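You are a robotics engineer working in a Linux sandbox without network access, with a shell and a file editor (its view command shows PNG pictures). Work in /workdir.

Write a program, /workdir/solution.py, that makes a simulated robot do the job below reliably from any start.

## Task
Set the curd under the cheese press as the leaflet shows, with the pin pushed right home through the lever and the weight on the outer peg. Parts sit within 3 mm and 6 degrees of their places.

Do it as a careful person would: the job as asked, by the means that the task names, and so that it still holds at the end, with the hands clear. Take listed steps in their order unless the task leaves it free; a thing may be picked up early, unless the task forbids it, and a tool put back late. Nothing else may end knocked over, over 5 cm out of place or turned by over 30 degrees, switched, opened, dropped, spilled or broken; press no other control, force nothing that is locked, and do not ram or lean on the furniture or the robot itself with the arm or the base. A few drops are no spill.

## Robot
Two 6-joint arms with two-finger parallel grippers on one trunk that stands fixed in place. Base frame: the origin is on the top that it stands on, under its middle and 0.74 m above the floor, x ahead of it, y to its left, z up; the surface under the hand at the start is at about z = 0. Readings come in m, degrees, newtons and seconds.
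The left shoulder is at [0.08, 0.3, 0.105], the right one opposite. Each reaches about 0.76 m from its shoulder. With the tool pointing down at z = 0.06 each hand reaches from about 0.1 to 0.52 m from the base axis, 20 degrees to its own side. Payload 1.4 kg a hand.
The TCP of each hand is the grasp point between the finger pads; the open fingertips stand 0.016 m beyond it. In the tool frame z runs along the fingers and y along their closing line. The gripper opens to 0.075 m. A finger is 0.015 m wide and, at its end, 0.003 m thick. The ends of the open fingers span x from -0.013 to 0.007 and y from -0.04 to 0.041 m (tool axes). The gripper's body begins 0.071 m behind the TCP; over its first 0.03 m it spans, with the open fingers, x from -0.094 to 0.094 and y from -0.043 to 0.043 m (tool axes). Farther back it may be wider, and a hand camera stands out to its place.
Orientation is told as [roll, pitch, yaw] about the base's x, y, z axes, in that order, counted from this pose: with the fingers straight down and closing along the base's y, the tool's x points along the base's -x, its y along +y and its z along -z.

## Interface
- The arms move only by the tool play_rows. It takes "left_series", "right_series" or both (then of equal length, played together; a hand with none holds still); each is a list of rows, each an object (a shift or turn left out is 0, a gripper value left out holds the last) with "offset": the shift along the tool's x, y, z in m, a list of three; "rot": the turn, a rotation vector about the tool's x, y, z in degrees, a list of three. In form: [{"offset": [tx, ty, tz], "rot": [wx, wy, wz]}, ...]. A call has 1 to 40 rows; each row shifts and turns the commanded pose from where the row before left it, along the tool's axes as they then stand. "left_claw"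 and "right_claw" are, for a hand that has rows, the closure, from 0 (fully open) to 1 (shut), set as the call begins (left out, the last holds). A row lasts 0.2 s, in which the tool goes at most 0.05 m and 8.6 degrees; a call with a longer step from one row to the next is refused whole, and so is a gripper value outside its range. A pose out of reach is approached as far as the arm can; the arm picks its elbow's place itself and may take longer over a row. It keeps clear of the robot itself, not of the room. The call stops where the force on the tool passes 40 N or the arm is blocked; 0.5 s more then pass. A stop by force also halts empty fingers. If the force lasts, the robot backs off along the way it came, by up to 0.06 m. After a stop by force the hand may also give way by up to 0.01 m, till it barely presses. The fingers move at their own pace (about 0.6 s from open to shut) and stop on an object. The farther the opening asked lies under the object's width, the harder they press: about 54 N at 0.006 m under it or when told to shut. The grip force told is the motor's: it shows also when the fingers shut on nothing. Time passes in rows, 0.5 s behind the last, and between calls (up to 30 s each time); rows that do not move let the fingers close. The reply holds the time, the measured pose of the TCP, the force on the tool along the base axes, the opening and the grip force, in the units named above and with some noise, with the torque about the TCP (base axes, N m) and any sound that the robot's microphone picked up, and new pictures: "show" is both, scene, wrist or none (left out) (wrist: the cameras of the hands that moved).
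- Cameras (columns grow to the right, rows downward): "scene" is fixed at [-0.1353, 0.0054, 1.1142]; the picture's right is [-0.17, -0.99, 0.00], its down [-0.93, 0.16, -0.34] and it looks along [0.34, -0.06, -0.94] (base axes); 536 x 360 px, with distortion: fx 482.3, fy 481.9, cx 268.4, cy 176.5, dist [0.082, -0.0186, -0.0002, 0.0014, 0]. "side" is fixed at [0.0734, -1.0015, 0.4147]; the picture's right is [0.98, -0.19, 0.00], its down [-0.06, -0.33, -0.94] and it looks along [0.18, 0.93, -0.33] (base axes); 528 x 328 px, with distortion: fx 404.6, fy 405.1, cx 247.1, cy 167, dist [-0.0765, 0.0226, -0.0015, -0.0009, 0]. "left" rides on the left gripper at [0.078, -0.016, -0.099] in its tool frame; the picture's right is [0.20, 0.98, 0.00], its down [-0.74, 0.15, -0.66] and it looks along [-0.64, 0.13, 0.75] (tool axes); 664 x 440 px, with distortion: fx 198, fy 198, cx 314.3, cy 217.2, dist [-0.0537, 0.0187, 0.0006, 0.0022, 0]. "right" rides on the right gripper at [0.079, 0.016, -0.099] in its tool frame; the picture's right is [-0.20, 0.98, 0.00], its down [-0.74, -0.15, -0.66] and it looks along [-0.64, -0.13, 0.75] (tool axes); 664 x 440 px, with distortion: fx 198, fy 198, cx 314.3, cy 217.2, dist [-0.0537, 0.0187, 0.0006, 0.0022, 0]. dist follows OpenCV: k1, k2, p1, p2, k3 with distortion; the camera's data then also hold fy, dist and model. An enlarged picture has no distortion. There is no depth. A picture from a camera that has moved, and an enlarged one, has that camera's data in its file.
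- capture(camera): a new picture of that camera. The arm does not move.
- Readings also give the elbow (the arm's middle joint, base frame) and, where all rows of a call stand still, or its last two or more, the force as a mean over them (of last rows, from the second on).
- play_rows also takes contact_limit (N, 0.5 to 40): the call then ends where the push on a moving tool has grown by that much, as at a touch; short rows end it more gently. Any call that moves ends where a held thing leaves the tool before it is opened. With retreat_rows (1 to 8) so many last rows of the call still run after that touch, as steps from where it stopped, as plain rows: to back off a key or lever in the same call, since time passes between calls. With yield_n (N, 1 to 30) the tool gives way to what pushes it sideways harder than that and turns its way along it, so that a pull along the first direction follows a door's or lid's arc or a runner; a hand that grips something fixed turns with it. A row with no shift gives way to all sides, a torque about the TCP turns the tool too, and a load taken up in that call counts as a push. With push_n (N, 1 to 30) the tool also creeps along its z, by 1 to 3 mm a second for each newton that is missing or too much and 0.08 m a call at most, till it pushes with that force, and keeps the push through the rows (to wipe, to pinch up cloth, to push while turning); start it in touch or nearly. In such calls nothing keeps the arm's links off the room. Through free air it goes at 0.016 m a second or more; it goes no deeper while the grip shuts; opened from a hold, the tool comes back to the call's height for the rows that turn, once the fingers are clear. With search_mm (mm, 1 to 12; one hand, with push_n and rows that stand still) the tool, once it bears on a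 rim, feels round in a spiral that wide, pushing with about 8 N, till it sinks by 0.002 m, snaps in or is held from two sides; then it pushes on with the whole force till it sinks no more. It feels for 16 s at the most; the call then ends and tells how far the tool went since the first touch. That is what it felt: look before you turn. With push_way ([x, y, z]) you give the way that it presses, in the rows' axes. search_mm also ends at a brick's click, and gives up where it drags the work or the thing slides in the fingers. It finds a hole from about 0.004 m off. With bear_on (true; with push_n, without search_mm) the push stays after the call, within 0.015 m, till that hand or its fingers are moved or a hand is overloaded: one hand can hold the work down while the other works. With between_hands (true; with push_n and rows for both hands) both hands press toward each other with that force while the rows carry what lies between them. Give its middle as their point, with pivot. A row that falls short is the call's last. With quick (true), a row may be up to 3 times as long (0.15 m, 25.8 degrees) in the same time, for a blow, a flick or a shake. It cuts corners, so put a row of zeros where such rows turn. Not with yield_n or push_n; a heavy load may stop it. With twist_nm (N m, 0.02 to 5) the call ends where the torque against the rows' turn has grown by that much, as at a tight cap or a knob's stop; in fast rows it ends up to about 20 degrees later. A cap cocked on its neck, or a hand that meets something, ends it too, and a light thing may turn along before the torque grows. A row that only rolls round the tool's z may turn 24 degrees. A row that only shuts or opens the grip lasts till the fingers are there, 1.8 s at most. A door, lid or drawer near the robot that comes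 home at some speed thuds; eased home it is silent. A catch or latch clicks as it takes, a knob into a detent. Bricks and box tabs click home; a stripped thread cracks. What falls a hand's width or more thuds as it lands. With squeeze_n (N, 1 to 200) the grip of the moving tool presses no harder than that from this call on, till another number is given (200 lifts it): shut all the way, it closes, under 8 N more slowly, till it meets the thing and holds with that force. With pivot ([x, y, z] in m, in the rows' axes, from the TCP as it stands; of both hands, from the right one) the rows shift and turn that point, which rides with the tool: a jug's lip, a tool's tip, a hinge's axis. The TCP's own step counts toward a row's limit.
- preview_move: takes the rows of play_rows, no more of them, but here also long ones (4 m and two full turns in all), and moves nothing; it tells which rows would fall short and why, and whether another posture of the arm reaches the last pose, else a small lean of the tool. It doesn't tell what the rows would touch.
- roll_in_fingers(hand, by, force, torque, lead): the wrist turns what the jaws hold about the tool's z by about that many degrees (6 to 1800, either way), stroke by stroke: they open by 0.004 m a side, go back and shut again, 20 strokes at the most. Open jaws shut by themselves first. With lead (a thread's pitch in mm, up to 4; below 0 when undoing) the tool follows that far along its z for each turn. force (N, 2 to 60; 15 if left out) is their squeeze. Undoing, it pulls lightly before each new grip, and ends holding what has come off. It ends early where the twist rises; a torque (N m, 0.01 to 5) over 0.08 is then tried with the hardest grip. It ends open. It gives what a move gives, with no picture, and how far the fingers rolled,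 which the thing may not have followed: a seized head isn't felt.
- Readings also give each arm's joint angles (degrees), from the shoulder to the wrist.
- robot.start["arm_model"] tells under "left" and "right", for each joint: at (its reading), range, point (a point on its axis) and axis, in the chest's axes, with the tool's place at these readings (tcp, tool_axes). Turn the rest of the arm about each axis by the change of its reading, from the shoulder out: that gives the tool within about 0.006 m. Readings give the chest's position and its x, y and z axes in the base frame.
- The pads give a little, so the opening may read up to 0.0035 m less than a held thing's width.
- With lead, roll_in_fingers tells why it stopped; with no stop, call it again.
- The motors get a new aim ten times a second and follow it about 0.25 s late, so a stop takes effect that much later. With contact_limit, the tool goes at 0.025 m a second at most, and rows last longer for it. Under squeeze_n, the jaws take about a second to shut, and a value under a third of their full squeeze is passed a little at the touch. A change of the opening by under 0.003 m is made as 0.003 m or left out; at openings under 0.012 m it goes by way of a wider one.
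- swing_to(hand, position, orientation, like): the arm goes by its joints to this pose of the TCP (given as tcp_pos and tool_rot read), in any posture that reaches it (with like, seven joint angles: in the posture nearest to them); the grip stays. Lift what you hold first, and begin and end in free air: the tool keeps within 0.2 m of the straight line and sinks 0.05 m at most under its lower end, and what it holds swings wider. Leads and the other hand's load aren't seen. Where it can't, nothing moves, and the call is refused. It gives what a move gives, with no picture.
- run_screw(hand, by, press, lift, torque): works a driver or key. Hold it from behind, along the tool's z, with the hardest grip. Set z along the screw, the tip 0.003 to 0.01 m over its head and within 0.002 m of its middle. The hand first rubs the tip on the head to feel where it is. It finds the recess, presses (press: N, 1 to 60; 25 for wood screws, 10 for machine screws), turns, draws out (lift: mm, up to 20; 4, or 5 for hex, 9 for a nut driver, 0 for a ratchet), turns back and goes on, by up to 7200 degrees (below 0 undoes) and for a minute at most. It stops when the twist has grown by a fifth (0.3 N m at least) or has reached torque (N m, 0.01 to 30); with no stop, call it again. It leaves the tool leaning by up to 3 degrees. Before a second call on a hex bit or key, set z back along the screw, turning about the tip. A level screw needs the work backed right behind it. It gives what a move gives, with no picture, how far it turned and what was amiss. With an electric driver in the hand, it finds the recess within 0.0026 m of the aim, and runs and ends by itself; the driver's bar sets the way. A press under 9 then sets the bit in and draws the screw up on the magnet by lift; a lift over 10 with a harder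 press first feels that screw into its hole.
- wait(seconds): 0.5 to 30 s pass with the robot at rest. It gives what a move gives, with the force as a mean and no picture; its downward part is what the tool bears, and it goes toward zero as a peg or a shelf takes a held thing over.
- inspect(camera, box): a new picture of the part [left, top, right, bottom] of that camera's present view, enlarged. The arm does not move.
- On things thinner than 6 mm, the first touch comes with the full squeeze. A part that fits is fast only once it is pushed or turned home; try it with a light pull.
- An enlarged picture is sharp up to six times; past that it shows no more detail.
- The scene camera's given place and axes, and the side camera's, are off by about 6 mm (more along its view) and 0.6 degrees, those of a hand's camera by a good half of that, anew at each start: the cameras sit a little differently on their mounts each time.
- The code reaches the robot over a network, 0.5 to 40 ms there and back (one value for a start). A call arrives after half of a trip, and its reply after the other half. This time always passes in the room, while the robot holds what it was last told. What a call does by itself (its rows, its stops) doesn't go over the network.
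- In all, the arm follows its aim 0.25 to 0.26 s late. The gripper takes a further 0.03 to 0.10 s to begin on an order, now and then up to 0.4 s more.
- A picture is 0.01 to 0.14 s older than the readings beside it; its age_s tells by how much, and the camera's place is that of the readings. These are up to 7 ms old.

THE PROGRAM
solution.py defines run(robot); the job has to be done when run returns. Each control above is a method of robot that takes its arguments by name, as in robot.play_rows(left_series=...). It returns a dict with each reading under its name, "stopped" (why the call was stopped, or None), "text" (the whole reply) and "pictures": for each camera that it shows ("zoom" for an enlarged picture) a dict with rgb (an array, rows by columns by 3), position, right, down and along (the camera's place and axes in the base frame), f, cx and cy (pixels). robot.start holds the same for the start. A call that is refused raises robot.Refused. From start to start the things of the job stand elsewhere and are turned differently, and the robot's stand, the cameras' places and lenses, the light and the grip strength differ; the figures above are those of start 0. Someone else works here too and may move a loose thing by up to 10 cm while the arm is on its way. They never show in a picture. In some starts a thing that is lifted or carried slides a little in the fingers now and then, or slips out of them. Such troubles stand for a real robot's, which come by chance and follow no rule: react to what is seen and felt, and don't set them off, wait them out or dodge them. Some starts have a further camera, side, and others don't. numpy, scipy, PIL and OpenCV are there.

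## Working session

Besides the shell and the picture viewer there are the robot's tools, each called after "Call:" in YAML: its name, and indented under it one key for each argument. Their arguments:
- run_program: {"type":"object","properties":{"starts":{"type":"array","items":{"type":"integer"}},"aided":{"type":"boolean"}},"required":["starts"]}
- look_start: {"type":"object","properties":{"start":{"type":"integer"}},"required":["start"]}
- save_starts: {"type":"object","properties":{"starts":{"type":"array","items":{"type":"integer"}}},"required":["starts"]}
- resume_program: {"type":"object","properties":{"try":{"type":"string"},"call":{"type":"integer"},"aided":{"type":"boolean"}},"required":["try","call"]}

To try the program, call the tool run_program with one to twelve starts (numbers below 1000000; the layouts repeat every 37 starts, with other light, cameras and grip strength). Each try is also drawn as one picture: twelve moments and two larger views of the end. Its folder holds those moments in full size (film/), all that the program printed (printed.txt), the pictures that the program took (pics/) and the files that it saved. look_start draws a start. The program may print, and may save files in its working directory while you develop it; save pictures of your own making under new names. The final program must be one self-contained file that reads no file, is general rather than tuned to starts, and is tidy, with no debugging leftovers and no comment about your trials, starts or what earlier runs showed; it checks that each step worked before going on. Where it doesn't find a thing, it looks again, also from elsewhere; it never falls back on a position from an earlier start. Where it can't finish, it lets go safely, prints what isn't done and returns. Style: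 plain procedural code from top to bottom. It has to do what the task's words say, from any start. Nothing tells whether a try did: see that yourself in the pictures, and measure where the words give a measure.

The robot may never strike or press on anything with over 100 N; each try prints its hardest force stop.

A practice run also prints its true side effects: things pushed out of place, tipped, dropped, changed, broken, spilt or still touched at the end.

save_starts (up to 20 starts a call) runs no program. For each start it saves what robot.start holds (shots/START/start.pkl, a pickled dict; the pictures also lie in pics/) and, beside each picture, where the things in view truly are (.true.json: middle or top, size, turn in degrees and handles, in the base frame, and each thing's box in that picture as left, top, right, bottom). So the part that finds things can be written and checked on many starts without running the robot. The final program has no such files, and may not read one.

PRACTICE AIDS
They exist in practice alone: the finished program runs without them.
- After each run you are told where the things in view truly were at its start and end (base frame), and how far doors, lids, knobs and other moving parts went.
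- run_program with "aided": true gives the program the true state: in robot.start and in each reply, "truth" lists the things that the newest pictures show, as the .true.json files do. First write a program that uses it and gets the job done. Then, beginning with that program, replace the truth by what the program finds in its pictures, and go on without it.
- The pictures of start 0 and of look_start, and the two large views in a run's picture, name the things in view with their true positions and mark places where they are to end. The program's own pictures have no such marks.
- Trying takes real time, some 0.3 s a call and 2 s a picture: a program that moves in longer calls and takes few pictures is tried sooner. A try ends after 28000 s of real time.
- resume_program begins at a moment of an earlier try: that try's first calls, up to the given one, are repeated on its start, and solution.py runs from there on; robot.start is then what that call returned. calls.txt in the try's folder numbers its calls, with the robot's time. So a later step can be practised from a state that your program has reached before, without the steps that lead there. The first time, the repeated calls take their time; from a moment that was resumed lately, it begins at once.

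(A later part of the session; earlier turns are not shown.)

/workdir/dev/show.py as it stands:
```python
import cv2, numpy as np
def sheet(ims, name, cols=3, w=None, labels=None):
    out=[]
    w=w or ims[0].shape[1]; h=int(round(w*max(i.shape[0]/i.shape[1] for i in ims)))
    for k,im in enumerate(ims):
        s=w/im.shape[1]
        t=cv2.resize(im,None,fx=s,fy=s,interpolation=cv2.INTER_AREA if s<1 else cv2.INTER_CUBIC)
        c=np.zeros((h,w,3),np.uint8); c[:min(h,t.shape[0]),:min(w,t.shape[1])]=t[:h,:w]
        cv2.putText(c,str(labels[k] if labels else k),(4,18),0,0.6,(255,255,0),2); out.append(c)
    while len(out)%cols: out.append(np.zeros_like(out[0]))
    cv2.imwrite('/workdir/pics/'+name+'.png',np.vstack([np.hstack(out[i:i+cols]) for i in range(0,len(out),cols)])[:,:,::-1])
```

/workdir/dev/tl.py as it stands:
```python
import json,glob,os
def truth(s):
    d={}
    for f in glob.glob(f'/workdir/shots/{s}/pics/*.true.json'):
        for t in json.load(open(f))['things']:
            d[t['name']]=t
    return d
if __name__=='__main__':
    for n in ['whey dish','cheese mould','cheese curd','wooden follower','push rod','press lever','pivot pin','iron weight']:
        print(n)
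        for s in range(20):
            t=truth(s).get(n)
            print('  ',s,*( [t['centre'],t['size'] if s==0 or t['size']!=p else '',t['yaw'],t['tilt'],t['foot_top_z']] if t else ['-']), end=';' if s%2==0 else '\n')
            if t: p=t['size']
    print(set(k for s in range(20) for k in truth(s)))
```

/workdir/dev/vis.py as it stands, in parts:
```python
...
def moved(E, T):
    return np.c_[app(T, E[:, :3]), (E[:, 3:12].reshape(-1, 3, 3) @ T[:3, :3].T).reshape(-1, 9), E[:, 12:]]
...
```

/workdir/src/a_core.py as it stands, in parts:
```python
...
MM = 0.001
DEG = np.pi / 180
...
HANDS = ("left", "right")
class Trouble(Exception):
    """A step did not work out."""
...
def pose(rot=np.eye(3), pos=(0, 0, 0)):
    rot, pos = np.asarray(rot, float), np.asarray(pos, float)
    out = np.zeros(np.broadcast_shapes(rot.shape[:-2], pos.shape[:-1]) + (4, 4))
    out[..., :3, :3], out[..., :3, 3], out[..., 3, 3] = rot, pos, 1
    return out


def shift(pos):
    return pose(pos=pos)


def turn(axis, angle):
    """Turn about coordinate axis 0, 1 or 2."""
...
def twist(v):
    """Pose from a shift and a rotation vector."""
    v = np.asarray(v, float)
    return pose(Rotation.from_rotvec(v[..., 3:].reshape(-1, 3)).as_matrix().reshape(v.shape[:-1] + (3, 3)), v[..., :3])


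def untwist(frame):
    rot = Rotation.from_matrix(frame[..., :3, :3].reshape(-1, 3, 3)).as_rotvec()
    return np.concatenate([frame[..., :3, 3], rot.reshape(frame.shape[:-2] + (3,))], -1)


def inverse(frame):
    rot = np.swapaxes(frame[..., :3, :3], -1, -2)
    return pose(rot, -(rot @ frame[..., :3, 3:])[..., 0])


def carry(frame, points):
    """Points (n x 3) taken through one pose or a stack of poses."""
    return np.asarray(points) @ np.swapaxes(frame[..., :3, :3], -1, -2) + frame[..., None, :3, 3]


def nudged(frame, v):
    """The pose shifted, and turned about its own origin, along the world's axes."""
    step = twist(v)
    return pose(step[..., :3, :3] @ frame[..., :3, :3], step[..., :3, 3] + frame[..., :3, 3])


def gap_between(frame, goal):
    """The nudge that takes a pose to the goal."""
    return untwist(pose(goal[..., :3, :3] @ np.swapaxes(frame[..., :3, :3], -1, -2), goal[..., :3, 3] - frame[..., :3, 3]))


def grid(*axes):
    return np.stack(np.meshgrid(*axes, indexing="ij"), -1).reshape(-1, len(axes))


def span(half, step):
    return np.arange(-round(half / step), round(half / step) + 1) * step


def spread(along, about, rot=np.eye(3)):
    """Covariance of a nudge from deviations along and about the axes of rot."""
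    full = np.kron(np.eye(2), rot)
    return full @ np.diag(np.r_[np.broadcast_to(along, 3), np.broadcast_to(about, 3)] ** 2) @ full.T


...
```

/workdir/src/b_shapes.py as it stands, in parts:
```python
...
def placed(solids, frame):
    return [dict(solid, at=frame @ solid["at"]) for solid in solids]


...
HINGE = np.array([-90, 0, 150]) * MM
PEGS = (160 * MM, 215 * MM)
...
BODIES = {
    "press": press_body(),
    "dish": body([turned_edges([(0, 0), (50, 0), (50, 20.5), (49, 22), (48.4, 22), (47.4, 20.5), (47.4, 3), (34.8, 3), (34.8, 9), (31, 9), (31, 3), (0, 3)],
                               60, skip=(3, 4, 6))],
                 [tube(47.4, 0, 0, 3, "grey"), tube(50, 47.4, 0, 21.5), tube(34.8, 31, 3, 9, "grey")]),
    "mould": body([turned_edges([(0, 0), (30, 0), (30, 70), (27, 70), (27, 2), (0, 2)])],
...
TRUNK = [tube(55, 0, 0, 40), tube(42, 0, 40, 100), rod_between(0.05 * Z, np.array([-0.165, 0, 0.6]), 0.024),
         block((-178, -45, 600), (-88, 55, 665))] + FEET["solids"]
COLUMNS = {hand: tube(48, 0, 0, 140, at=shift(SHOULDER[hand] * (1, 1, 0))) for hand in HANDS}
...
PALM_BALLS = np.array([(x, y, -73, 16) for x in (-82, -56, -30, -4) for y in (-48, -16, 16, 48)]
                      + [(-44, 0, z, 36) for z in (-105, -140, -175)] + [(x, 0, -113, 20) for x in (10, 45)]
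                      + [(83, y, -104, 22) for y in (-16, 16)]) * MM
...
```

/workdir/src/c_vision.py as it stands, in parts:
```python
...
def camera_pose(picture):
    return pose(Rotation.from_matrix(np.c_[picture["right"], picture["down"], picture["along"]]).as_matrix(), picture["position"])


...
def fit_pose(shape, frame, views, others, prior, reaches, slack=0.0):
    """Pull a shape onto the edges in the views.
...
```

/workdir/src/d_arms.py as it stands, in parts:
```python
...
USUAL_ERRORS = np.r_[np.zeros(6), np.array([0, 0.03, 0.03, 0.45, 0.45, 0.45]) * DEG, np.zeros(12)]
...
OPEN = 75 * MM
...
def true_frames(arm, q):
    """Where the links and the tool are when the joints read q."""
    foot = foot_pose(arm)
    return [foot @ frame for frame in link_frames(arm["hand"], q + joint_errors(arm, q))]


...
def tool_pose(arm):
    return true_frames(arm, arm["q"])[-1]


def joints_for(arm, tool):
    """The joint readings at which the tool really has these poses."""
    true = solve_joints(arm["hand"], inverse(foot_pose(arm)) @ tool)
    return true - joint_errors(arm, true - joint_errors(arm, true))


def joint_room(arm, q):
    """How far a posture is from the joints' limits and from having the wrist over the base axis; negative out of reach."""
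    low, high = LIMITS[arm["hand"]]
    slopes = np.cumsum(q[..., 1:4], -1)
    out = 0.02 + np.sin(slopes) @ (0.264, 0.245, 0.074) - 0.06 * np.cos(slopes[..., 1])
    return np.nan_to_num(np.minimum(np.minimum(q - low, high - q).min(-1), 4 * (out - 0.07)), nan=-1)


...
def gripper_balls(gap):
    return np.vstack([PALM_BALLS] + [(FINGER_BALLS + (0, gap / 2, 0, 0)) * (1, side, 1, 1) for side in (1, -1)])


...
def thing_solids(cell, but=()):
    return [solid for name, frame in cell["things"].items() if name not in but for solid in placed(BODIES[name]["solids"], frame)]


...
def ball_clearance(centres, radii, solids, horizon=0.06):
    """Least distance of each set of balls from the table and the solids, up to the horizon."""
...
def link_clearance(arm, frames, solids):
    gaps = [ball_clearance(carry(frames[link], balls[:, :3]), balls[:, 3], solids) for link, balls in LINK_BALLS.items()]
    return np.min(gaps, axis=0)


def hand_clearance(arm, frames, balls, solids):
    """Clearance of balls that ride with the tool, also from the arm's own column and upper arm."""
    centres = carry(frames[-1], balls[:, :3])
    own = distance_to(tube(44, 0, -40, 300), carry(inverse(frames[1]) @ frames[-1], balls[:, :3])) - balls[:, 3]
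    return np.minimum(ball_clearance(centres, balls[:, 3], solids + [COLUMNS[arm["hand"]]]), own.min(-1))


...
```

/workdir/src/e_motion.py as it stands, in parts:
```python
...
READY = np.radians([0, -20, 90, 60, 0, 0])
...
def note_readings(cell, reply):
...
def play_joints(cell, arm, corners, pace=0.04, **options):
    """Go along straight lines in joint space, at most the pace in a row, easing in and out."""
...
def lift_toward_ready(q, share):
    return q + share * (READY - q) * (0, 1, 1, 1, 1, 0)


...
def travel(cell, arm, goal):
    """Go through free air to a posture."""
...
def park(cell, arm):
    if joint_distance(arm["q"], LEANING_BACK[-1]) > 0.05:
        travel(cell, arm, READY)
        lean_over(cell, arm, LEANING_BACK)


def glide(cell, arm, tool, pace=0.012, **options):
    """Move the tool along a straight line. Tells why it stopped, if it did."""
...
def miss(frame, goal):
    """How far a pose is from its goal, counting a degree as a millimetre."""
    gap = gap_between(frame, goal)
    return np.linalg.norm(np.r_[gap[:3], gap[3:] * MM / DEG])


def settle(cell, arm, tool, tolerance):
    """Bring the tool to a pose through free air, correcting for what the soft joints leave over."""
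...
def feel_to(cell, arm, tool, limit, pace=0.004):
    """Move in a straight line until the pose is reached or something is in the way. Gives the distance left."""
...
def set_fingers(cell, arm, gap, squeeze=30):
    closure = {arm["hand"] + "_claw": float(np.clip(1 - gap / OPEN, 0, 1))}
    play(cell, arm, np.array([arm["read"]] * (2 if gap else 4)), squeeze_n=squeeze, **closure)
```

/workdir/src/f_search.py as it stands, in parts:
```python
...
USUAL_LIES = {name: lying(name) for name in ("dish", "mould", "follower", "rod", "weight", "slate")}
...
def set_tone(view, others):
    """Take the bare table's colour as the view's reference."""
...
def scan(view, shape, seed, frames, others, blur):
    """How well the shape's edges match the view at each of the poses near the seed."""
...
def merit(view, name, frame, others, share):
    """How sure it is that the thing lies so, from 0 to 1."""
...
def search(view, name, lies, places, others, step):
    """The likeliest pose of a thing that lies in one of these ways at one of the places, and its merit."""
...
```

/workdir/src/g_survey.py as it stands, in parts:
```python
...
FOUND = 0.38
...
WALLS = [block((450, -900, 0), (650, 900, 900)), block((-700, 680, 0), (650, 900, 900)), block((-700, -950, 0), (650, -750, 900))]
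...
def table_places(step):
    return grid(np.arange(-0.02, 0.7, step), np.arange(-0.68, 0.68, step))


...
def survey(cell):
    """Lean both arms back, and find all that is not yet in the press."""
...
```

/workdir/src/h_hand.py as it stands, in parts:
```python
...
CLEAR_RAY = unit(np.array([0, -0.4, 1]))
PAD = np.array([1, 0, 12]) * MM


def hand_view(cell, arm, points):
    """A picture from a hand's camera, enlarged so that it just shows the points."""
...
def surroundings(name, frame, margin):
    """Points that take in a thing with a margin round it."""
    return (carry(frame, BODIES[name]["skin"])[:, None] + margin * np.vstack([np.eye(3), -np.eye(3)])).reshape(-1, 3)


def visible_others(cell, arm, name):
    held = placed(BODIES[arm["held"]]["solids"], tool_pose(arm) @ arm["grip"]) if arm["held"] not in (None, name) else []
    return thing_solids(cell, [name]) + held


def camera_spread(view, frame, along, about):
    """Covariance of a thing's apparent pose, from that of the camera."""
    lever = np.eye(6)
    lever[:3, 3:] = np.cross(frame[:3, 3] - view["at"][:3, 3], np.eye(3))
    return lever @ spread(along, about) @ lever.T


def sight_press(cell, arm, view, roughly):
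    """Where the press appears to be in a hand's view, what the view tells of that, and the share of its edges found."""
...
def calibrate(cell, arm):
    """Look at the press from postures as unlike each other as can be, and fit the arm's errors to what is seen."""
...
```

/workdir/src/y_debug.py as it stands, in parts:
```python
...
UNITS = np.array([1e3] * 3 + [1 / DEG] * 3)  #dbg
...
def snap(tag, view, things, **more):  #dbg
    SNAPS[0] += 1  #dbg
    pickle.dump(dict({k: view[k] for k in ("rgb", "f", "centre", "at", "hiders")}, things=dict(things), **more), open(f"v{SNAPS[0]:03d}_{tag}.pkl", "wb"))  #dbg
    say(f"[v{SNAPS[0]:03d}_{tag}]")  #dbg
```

```bash
cd /workdir; sed -i '/say("drift"/d' src/h_hand.py; python - <<'E'
s=open('src/h_hand.py').read()
s=s.replace('''PAD = np.array([1, 0, 12]) * MM
''','')
s=s.replace('''def camera_spread(view, frame, along, about):
    """Covariance of a thing's apparent pose, from that of the camera."""
    lever = np.eye(6)
    lever[:3, 3:] = np.cross(frame[:3, 3] - view["at"][:3, 3], np.eye(3))
    return lever @ spread(along, about) @ lever.T
''','''def spread_at(frame, source, covariance):
    """Covariance of a pose that hangs rigidly on another with this covariance."""
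    lever = np.eye(6)
    lever[:3, 3:] = np.cross(frame[:3, 3] - source[:3, 3], np.eye(3))
    return lever @ covariance @ lever.T


def camera_spread(view, frame, along, about):
    """Covariance of a thing's apparent pose, from that of the camera."""
    return spread_at(frame, view["at"], spread(along, about))
''')
s+='''def tidy_pose(name, frame):
    """A turned part's pose with its y axis level, and quite upright if it nearly is."""
    if name == "lever":
        return frame
    axis, middle = frame[:3, 2], BODIES[name]["middle"]
    if abs(axis[2]) > np.cos(3 * DEG):
        axis = Z * np.sign(axis[2])
    rot = turn(2, np.arctan2(axis[1], axis[0])) @ turn(1, np.arccos(axis[2]))
    return shift(carry(frame, [middle])[0]) @ rot @ shift(-middle)


def refit(view, name, frame, others):
    """Fit a thing anew that is about where it was thought to be. Gives its merit and pose."""
    shape = BODIES[name]
    middle = frame @ shift(shape["middle"])
    nudges = grid(span(0.01, 0.002), span(0.01, 0.002), span(0.014, 0.007), [0], [0], span(3 * DEG, 1.5 * DEG) if name in ("lever", "pin") else [0])
    frames = nudged(middle, nudges) @ shift(-shape["middle"])
    frames = frames[carry(frames, shape["skin"][::7])[..., 2].min(1) > -5 * MM]
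    scores = scan(view, shape, frame, frames, others, 1.5 * MM) - 4 * abs(frames[:, 2, 3] - frame[2, 3])
    fits = []
    for height in np.unique(frames[:, 2, 3].round(4)):
        level = np.flatnonzero(frames[:, 2, 3].round(4) == height)
        start = frames[level[scores[level].argmax()]]
        prior = start, spread_at(start, start @ shift(shape["middle"]), spread((5 * MM, 5 * MM, 3 * MM), 3 * DEG))
        fitted, _, share = fit_pose(shape, start, [view], others, prior, np.array([4, 3, 2, 1.5, 1, 0.7]) * MM)
        fits.append((merit(view, name, fitted, others, share), fitted))
    return max(fits, key=lambda fit: fit[0])


def look_again(cell, arm, name):
    """Update a loose part's pose with the hand's camera, looking round about if it has been moved. Tells if it was still there."""
    frame, others = cell["things"][name], visible_others(cell, arm, name)
    view = hand_view(cell, arm, surroundings(name, frame, 0.02))
    set_tone(view, thing_solids(cell))
    worth, found = refit(view, name, frame, others)
    say("look", name, round(worth, 2), np.round(gap_between(frame, found) * UNITS, 1), np.round(carry(found, [BODIES[name]["middle"]])[0] * 1000, 1))  #dbg
    snap("look_" + name, view, {name: found})  #dbg
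    there = worth > FOUND
    if not there:
        view = hand_view(cell, arm, surroundings(name, frame, 0.13))
        set_tone(view, others)
        places = table_places(0.003)
        places = places[np.linalg.norm(places - frame[:2, 3], axis=1) < 0.15]
        worth, found = search(view, name, USUAL_LIES[name], places, others, 0.003)
        say("look wide", name, round(worth, 2))  #dbg
        snap("wide_" + name, view, {name: found})  #dbg
        if worth < FOUND:
            del cell["things"][name]
            raise Trouble(f"the {name} is not where it was")
    cell["things"][name] = tidy_pose(name, found)
    return there


def measure_grip(cell, arm):
    """Find how the held part sits in the fingers, where it may have slid or swung."""
    name, tool = arm["held"], tool_pose(arm)
    shape, guess, others = BODIES[name], tool @ arm["grip"], thing_solids(cell)
    view = hand_view(cell, arm, surroundings(name, guess, 0.01))
    pads = tool @ shift((0, 0, 0.009))
    slips = grid(span(0.01, 0.002), [0], span(0.01, 0.002), [0], span(20 * DEG, 1.2 * MM / shape["size"]), [0])
    frames = pads @ twist(slips) @ inverse(pads) @ guess
    scores = scan(view, shape, guess, frames, others, 1.2 * MM) - np.linalg.norm(slips * (4, 0, 4, 0, 0.2, 0), axis=1)
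    start = frames[scores.argmax()]
    doubt = spread(np.array([3, 1.5, 3]) * MM, np.array([3 if name == "dish" else 1, 4, 1]) * DEG, tool[:3, :3])
    frame, _, share = fit_pose(shape, start, [view], others, (start, spread_at(start, pads, doubt)), np.array([3, 2, 1.5, 1, 0.7, 0.5]) * MM)
    say("grip", name, round(share, 2), np.round(untwist(inverse(pads) @ frame @ inverse(guess) @ pads) * UNITS, 1), arm["gap"])  #dbg
    snap("grip_" + name, view, {name: frame}, tool=tool)  #dbg
    if share < 0.4:
        raise Trouble(f"the {name} is not in the fingers as it should be")
    arm["grip"] = inverse(tool) @ frame


def sight_on_press(cell, arm, name, doubt):
    """Where a thing on the press appears to this arm, and the share of its edges found. Its stored pose is updated."""
    press, frame = cell["things"]["press"], cell["things"][name]
    view = hand_view(cell, arm, surroundings("press", press, 0.005))
    seen, told, share = sight_press(cell, arm, view, False)
    say("press", round(share, 2), np.round(gap_between(press, seen) * UNITS, 1))  #dbg
    snap("press", view, {"press": seen}, q=arm["q"])  #dbg
    if name == "press":
        return seen, share
    mend = seen @ inverse(press)
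    left = np.linalg.inv(told + np.linalg.inv(camera_spread(view, press, 1.2 * MM, 0.3 * DEG))) + camera_spread(view, press, 0.2 * MM, 0.05 * DEG)
    view = hand_view(cell, arm, surroundings(name, mend @ frame, 0.008))
    others = placed(thing_solids(cell, [name]), mend) + visible_others(dict(cell, things={}), arm, name)
    prior = mend @ frame, spread_at(frame, press, left) + doubt
    found, _, share = fit_pose(BODIES[name], mend @ frame, [view], others, prior, np.array([3, 2, 1.5, 1, 0.7]) * MM)
    say("on press", name, round(share, 2), np.round(gap_between(mend @ frame, found) * UNITS, 1), np.round(untwist(inverse(seen) @ found) * UNITS, 1))  #dbg
    snap("on_" + name, view, {**{n: mend @ cell["things"][n] for n in cell["fitted"]}, name: found, "press": seen})  #dbg
    cell["things"][name] = inverse(mend) @ found
    return found, share


'''
open('src/h_hand.py','w').write(s)
E
cat > src/i_plan.py <<'E'
# ---------------------------------------------------------------- the parts, and how to hold them

def part(host, seat, entry, width, squeeze, mass, holds):
    """A part goes into its seat on the host over the last stretch (entry) of its way there.

    A hold is a point of the part and how far up the fingers it lies; the first is the best. All in mm.
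    """
    grips, merits = [], []
    for rank, (*point, depth) in enumerate(holds):
        pad = np.array([1.25 - depth / 2, 0, 16 - depth]) * MM
        for lean in np.arange(-170, 181, 10) * DEG:
            grips.append(shift(np.array(point) * MM) @ turn(1, np.pi - lean) @ shift(-pad))
            merits.append(-0.1 * rank)
    return dict(host=host, seat=seat, entry=entry * MM, width=width * MM, squeeze=squeeze, mass=mass,
                grips=np.array(grips), merits=np.array(merits))


PARTS = {
    "dish": part("press", shift(20 * MM * Z), 6, 3, 30, 0.1, [(0, 48.7, 15, 7), (0, -48.7, 15, 7)]),
    "mould": part("dish", shift(3 * MM * Z), 19, 60, 25, 0.1, [(0, 0, 54, 10)]),
    "curd": part("mould", shift(2 * MM * Z), 68, 50.4, 4, 0.1, [(0, 0, 41, 6)]),
    "follower": part("mould", shift(50 * MM * Z), 20, 24, 30, 0.03, [(0, 0, 29, 7)]),
    "rod": part("follower", shift(22 * MM * Z), 14, 24, 30, 0.08, [(0, 0, 41, 8), (0, 0, 41, 5)]),
    "lever": part("press", shift(HINGE), 30, 14, 50, 0.1, [(100, 0, 2, 8), (100, 0, 4, 6), (80, 0, 2, 8), (120, 0, 2, 8)]),
    "pin": part("press", shift(HINGE - 19.5 * MM * Y) @ turn(0, -np.pi / 2), 47, 19.6, 60, 0.03, [(0, 0, -11, 7), (0, 0, -11, 4), (0, 0, -12, 2.5)]),
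    "weight": part("lever", shift((PEGS[1], 0, 14 * MM)), 16, 45, 60, 0.5, [(0, 0, 29, 10), (0, 0, 35, 7)]),
}
PARTS["lever"].update(grips=np.concatenate([PARTS["lever"]["grips"], PARTS["lever"]["grips"] @ turn(2, np.pi)]),
                      merits=np.tile(PARTS["lever"]["merits"], 2))
SPINS = {name: turn(2, np.arange(0, 1 if name == "lever" else 360, 15) * DEG) for name in PARTS}
HOVER = 12 * MM
STANDOFF = 60 * MM


def opening(name):
    return min(OPEN, PARTS[name]["width"] + 13 * MM)


def way_out(name, seat):
    """The direction in which a part leaves its seat."""
    return -seat[:3, 2] if name == "pin" else seat[:3, 2]


def rate_routes(cell, arm, name, routes):
    """How comfortable it is for the arm to pass through each row of tool poses; -inf if it cannot."""
    q = joints_for(arm, routes)
    room = joint_room(arm, q).min(-1)
    scores, able = np.full(room.shape, -np.inf), room > 3 * DEG
    if able.any():
        solids = TRUNK + cell["walls"] + [COLUMNS[hand] for hand in HANDS if hand != arm["hand"]] + thing_solids(cell, [name])
        frames = true_frames(arm, q[able].reshape(-1, 6))
        balls = gripper_balls(opening(name))[len(PALM_BALLS):]
        fingers = hand_clearance(arm, frames, balls, solids).reshape(able.sum(), -1).min(1)
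        rest = np.minimum(link_clearance(arm, frames, solids), hand_clearance(arm, frames, PALM_BALLS, solids)).reshape(able.sum(), -1).min(1)
        ease = np.minimum(room[able] / (15 * DEG), 1) + np.minimum(fingers / (4 * MM), 1) + np.minimum(rest / 0.025, 1)
        strain = abs(q[able][:, 0, 4:] * (0.15, 0.08)).sum(1) + 0.3 * abs(np.arccos(-routes[able][:, 0, 2, 2]) - 20 * DEG)
        scores[able] = np.where((fingers > 0.8 * MM) & (rest > 7 * MM), ease - strain, -np.inf)
    return scores


def on_table_ratings(cell, arm, name, frame, grips):
    """Ratings (grips x spins) for taking a part from this pose or setting it down there, and the tool poses."""
    tools = frame @ SPINS[name] @ grips[:, None]
    routes = np.stack([tools, tools @ shift(-0.02 * Z), tools @ shift(-STANDOFF * Z), shift(0.04 * Z) @ tools], 2)
    return rate_routes(cell, arm, name, routes) - abs(tools[..., 2, 1]) * (3 if abs(frame[2, 2]) < 0.7 else 0), tools


def seat_ratings(cell, arm, name, seat, grips):
    """Ratings (grips x spins) for putting a part into its seat, and the tool poses at which it would sit there."""
    tools, out = seat @ SPINS[name] @ grips[:, None], way_out(name, seat)
    lowest = shift(out * (38 * MM if name == "curd" else 0)) @ tools
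    routes = np.stack([lowest, lowest @ shift(-0.02 * Z), lowest @ shift(-0.045 * Z), shift(out * (PARTS[name]["entry"] + HOVER)) @ tools], 2)
    return rate_routes(cell, arm, name, routes), tools


def seat_of(cell, name):
    return cell["things"][PARTS[name]["host"]] @ PARTS[name]["seat"]


def usable_grips(name):
    """The grips in which only the fingers' pads meet the part, and their merits."""
    grips, merits = PARTS[name]["grips"], PARTS[name]["merits"]
    balls, solids = gripper_balls(opening(name)), placed(BODIES[name]["solids"], shift(Z))
    free = np.min([ball_clearance(carry(shift(Z) @ grips @ shift(-back * Z), balls[:, :3]), balls[:, 3], solids) for back in (0, 0.02)], axis=0)
    return grips[free > 1.5 * MM], merits[free > 1.5 * MM]


def plan_move(cell, arm, name, spot, nearby=False):
    """The best way for an arm to take a part and put it into its seat, or down at a spot: rating, grip and tool pose."""
    grips, merits = usable_grips(name)
    taking, tools = on_table_ratings(cell, arm, name, cell["things"][name], grips)
    putting = on_table_ratings(cell, arm, name, spot, grips) if spot is not None else seat_ratings(cell, arm, name, seat_of(cell, name), grips)
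    scores = taking + (putting[0].max(1) + merits)[:, None]
    if nearby:
        scores = scores - 0.4 * (np.linalg.norm(gap_between(tools, tool_pose(arm))[..., 3:], axis=-1) > 8 * DEG)
    best = np.unravel_index(scores.argmax(), scores.shape)
    return scores[best], grips[best[0]], tools[best]


E
cat > src/j_steps.py <<'E'
# ---------------------------------------------------------------- the steps

def approach(cell, arm, name, spot):
    """Bring the open hand over a part and look at it, until it lies as expected. Gives the tool pose for taking it."""
    if arm["gap"] < OPEN - 3 * MM:
        set_fingers(cell, arm, OPEN)
    tool = None
    for _ in range(6):
        there = tool is not None and look_again(cell, arm, name)
        rating, _, aim = plan_move(cell, arm, name, spot, tool is not None)
        say("plan", name, arm["hand"], round(rating, 2), np.degrees(joints_for(arm, aim)).round())  #dbg
        if rating == -np.inf:
            raise Trouble(f"the {name} cannot be taken as it lies")
        if there and miss(aim, tool) < 16 * MM:
            return aim
        tool = aim
        travel(cell, arm, joints_for(arm, tool @ shift(-STANDOFF * Z)))
    raise Trouble(f"the {name} is never where it is expected")


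def take(cell, arm, name, spot):
    tool = approach(cell, arm, name, spot)
    if opening(name) < OPEN:
        set_fingers(cell, arm, opening(name))
    settle(cell, arm, tool @ shift(-0.035 * Z), 0.8 * MM)
    if feel_to(cell, arm, tool, 14, 0.005) > 4 * MM:
        raise Trouble(f"the fingers met something on their way to the {name}")
    set_fingers(cell, arm, 0, PARTS[name]["squeeze"])
    say("closed", name, arm["gap"], np.round(gap_between(tool_pose(arm), tool) * UNITS, 1))  #dbg
    if not -5 * MM < arm["gap"] - PARTS[name]["width"] < 3 * MM:
        raise Trouble(f"the fingers did not close on the {name} as they should")
    grip = inverse(tool_pose(arm)) @ cell["things"].pop(name)
    grip[1, 3] = (inverse(tool) @ tool_pose(arm) @ grip)[1, 3]
    arm.update(held=name, grip=grip, load=PARTS[name]["mass"])
    stopped = glide(cell, arm, shift(0.04 * Z) @ tool, 0.008)
    if stopped:
        raise Trouble(stopped)
    measure_grip(cell, arm)


def aim_at_seat(cell, arm, name, seat):
    """The tool pose that puts the held part into the seat with the least turn of the tool."""
    tool = tool_pose(arm)
    spins = turn(2, np.arange(0, 0.1 if name == "lever" else 360, 0.25) * DEG)
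    tools = seat @ spins @ inverse(arm["grip"])
    return tools[(tools[:, :3, :3] * tool[:3, :3]).sum((1, 2)).argmax()]


def let_go(cell, arm):
    """Open the fingers a little, draw them off the part, and open them wide."""
    name = arm["held"]
    cell["things"][name] = tool_pose(arm) @ arm["grip"]
    set_fingers(cell, arm, opening(name))
    arm.update(held=None, load=0)
    glide(cell, arm, tool_pose(arm) @ shift(-0.045 * Z), 0.008)
    set_fingers(cell, arm, OPEN)


def put_in(cell, arm, name):
    """Carry the held part to its seat, line it up by sight and slide it in."""
    host, entry = PARTS[name]["host"], PARTS[name]["entry"]
    seat = seat_of(cell, name)
    ratings, tools = seat_ratings(cell, arm, name, seat, inverse(arm["grip"])[None])
    say("seat", round(ratings.max(), 2))  #dbg
    if ratings.max() == -np.inf:
        raise Trouble(f"the {name} cannot be put in as it is held")
    out = way_out(name, seat)
    hover = shift(out * (entry + HOVER)) @ tools[0, ratings.argmax()]
    travel(cell, arm, joints_for(arm, hover))
    seat = sight_on_press(cell, arm, host, spread(np.array([0.6, 0.6, 0.3]) * MM, 0.3 * DEG))[0] @ PARTS[name]["seat"]
    measure_grip(cell, arm)
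    tool, out = aim_at_seat(cell, arm, name, seat), way_out(name, seat)
    settle(cell, arm, shift(out * (entry + 4 * MM)) @ tool, 0.4 * MM)
    short = {"curd": 38 * MM, "pin": -2 * MM}.get(name, 0.3 * MM)
    left = feel_to(cell, arm, shift(out * short) @ tool, 30 if name == "pin" else 12)
    let_go(cell, arm)
    cell["things"][name] = seat_of(cell, name)
    sight_on_press(cell, arm, name, spread(2 * MM, 2 * DEG))
    cell["fitted"].append(name)


E
cat > dev/x4.py <<'E'
def run(robot):
    cell=dict(robot=robot,things={},fitted=[],walls=[],dice=np.random.default_rng(0),scene=camera_pose(robot.start['pictures']['scene']),
      arms={h:dict(hand=h,errors=USUAL_ERRORS.copy(),load=0,held=None,calibrated=False,sightings=[]) for h in HANDS})
    note_readings(cell,robot.start)
    for arm in cell['arms'].values():
        play_joints(cell,arm,[lift_toward_ready(arm['q'],1),READY])
    survey(cell)
    for name in PARTS:
        say('=====',name)
        arm=max(cell['arms'].values(),key=lambda a:plan_move(cell,a,name,None)[0])
        for o in cell['arms'].values():
            if o is not arm: park(cell,o)
        if not arm['calibrated']: calibrate(cell,arm)
        take(cell,arm,name,None); put_in(cell,arm,name)
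        pickle.dump({k:v for k,v in cell.items() if k!='robot'},open(f'cell_{name}.pkl','wb'))
    for o in cell['arms'].values(): park(cell,o)
E
cd dev; cat > t_plan.py <<'E'
from load import *
def say(*a): print(*a)
for s in map(int,sys.argv[1:]):
    cell=pickle.load(open(f'/tmp/cell{s}.pkl','rb')); cell['walls']=placed(WALLS,shift(cell['things']['press'][:3,3])); out=[]; t0=time.time()
    for n in PARTS:
        cell['things'][n]=tidy_pose(n,cell['things'][n]); o=n+':'
        for h,arm in cell['arms'].items():
            r,g,T=plan_move(cell,arm,n,None); o+=' %s %.1f'%(h[0],r)+(' (%.0f)'%np.degrees(np.arctan2(g[0,2],-g[2,2])) if r>-9 else '')
        out.append(o); cell['things'][n]=seat_of(cell,n)
    print(s,'; '.join(out),'%.0fs'%(time.time()-t0))
E
python t_plan.py 0 1 2 3 4 5 6 7 8 9
```

```text
0 dish: l 5.7 (10) r -inf; mould: l 5.3 (20) r 5.8 (30); curd: l 5.3 (-30) r 5.3 (20); follower: l -inf r 5.4 (20); rod: l 5.9 (20) r 4.7 (-30); lever: l -inf r -inf; pin: l -inf r 4.0 (120); weight: l -inf r 5.6 (30) 4s
1 dish: l 5.7 (-10) r 5.6 (10); mould: l 5.4 (-30) r 5.7 (30); curd: l 5.4 (-20) r 4.7 (60); follower: l -inf r -inf; rod: l 6.0 (20) r 6.0 (20); lever: l -inf r 4.0 (-20); pin: l -inf r 5.4 (120); weight: l -inf r 5.9 (30) 4s
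2 dish: l 5.6 (10) r -inf; mould: l 5.2 (30) r 5.6 (40); curd: l 5.3 (20) r 5.9 (20); follower: l 5.4 (20) r 5.8 (20); rod: l -inf r 5.9 (20); lever: l -inf r -inf; pin: l -inf r 4.8 (-120); weight: l -inf r 5.8 (30) 3s
3 dish: l 5.7 (0) r -inf; mould: l 5.4 (-30) r 5.8 (30); curd: l 5.6 (10) r 6.0 (20); follower: l 5.7 (30) r 6.0 (20); rod: l 6.0 (20) r 5.8 (30); lever: l -inf r 4.9 (-30); pin: l -inf r 5.5 (120); weight: l 5.6 (40) r -inf 3s
4 dish: l 5.4 (20) r 5.7 (10); mould: l 5.2 (30) r 5.7 (40); curd: l 5.4 (20) r -inf; follower: l -inf r 5.9 (20); rod: l -inf r 6.0 (20); lever: l -inf r -inf; pin: l -inf r 3.9 (-110); weight: l 5.4 (50) r 4.2 (20) 3s
5 dish: l 5.5 (10) r 5.2 (30); mould: l 5.2 (30) r 5.8 (30); curd: l 5.3 (20) r 6.0 (20); follower: l 5.3 (20) r 5.3 (-20); rod: l -inf r 6.0 (20); lever: l -inf r -inf; pin: l -inf r 4.6 (-120); weight: l -inf r 5.8 (30) 3s
6 dish: l 5.3 (20) r 5.5 (20); mould: l 5.5 (-30) r 5.8 (30); curd: l 5.4 (20) r 4.9 (50); follower: l 5.4 (30) r 5.9 (20); rod: l -inf r 6.0 (20); lever: l -inf r 4.3 (-20); pin: l -inf r -inf; weight: l -inf r 5.8 (30) 3s
7 dish: l 5.5 (10) r 5.4 (20); mould: l 5.2 (30) r 5.7 (30); curd: l 5.3 (20) r 5.2 (60); follower: l 5.3 (40) r 5.8 (20); rod: l 5.3 (50) r 4.2 (-30); lever: l -inf r -inf; pin: l -inf r 5.5 (120); weight: l -inf r 5.9 (30) 3s
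8 dish: l 5.5 (10) r 5.5 (20); mould: l 5.6 (-20) r -inf; curd: l 5.5 (-30) r 5.5 (30); follower: l -inf r 6.0 (20); rod: l 5.6 (30) r 6.0 (20); lever: l -inf r 5.1 (-30); pin: l -inf r -inf; weight: l 4.5 (50) r 5.9 (30) 3s
9 dish: l 5.7 (0) r 5.2 (30); mould: l 4.6 (-10) r 5.1 (40); curd: l 5.7 (10) r 5.9 (20); follower: l 5.3 (30) r 4.9 (-30); rod: l 6.0 (20) r 5.9 (20); lever: l 5.4 (30) r 5.6 (-30); pin: l 4.8 (-120) r 5.1 (-90); weight: l 5.3 (50) r 5.8 (30) 3s
```

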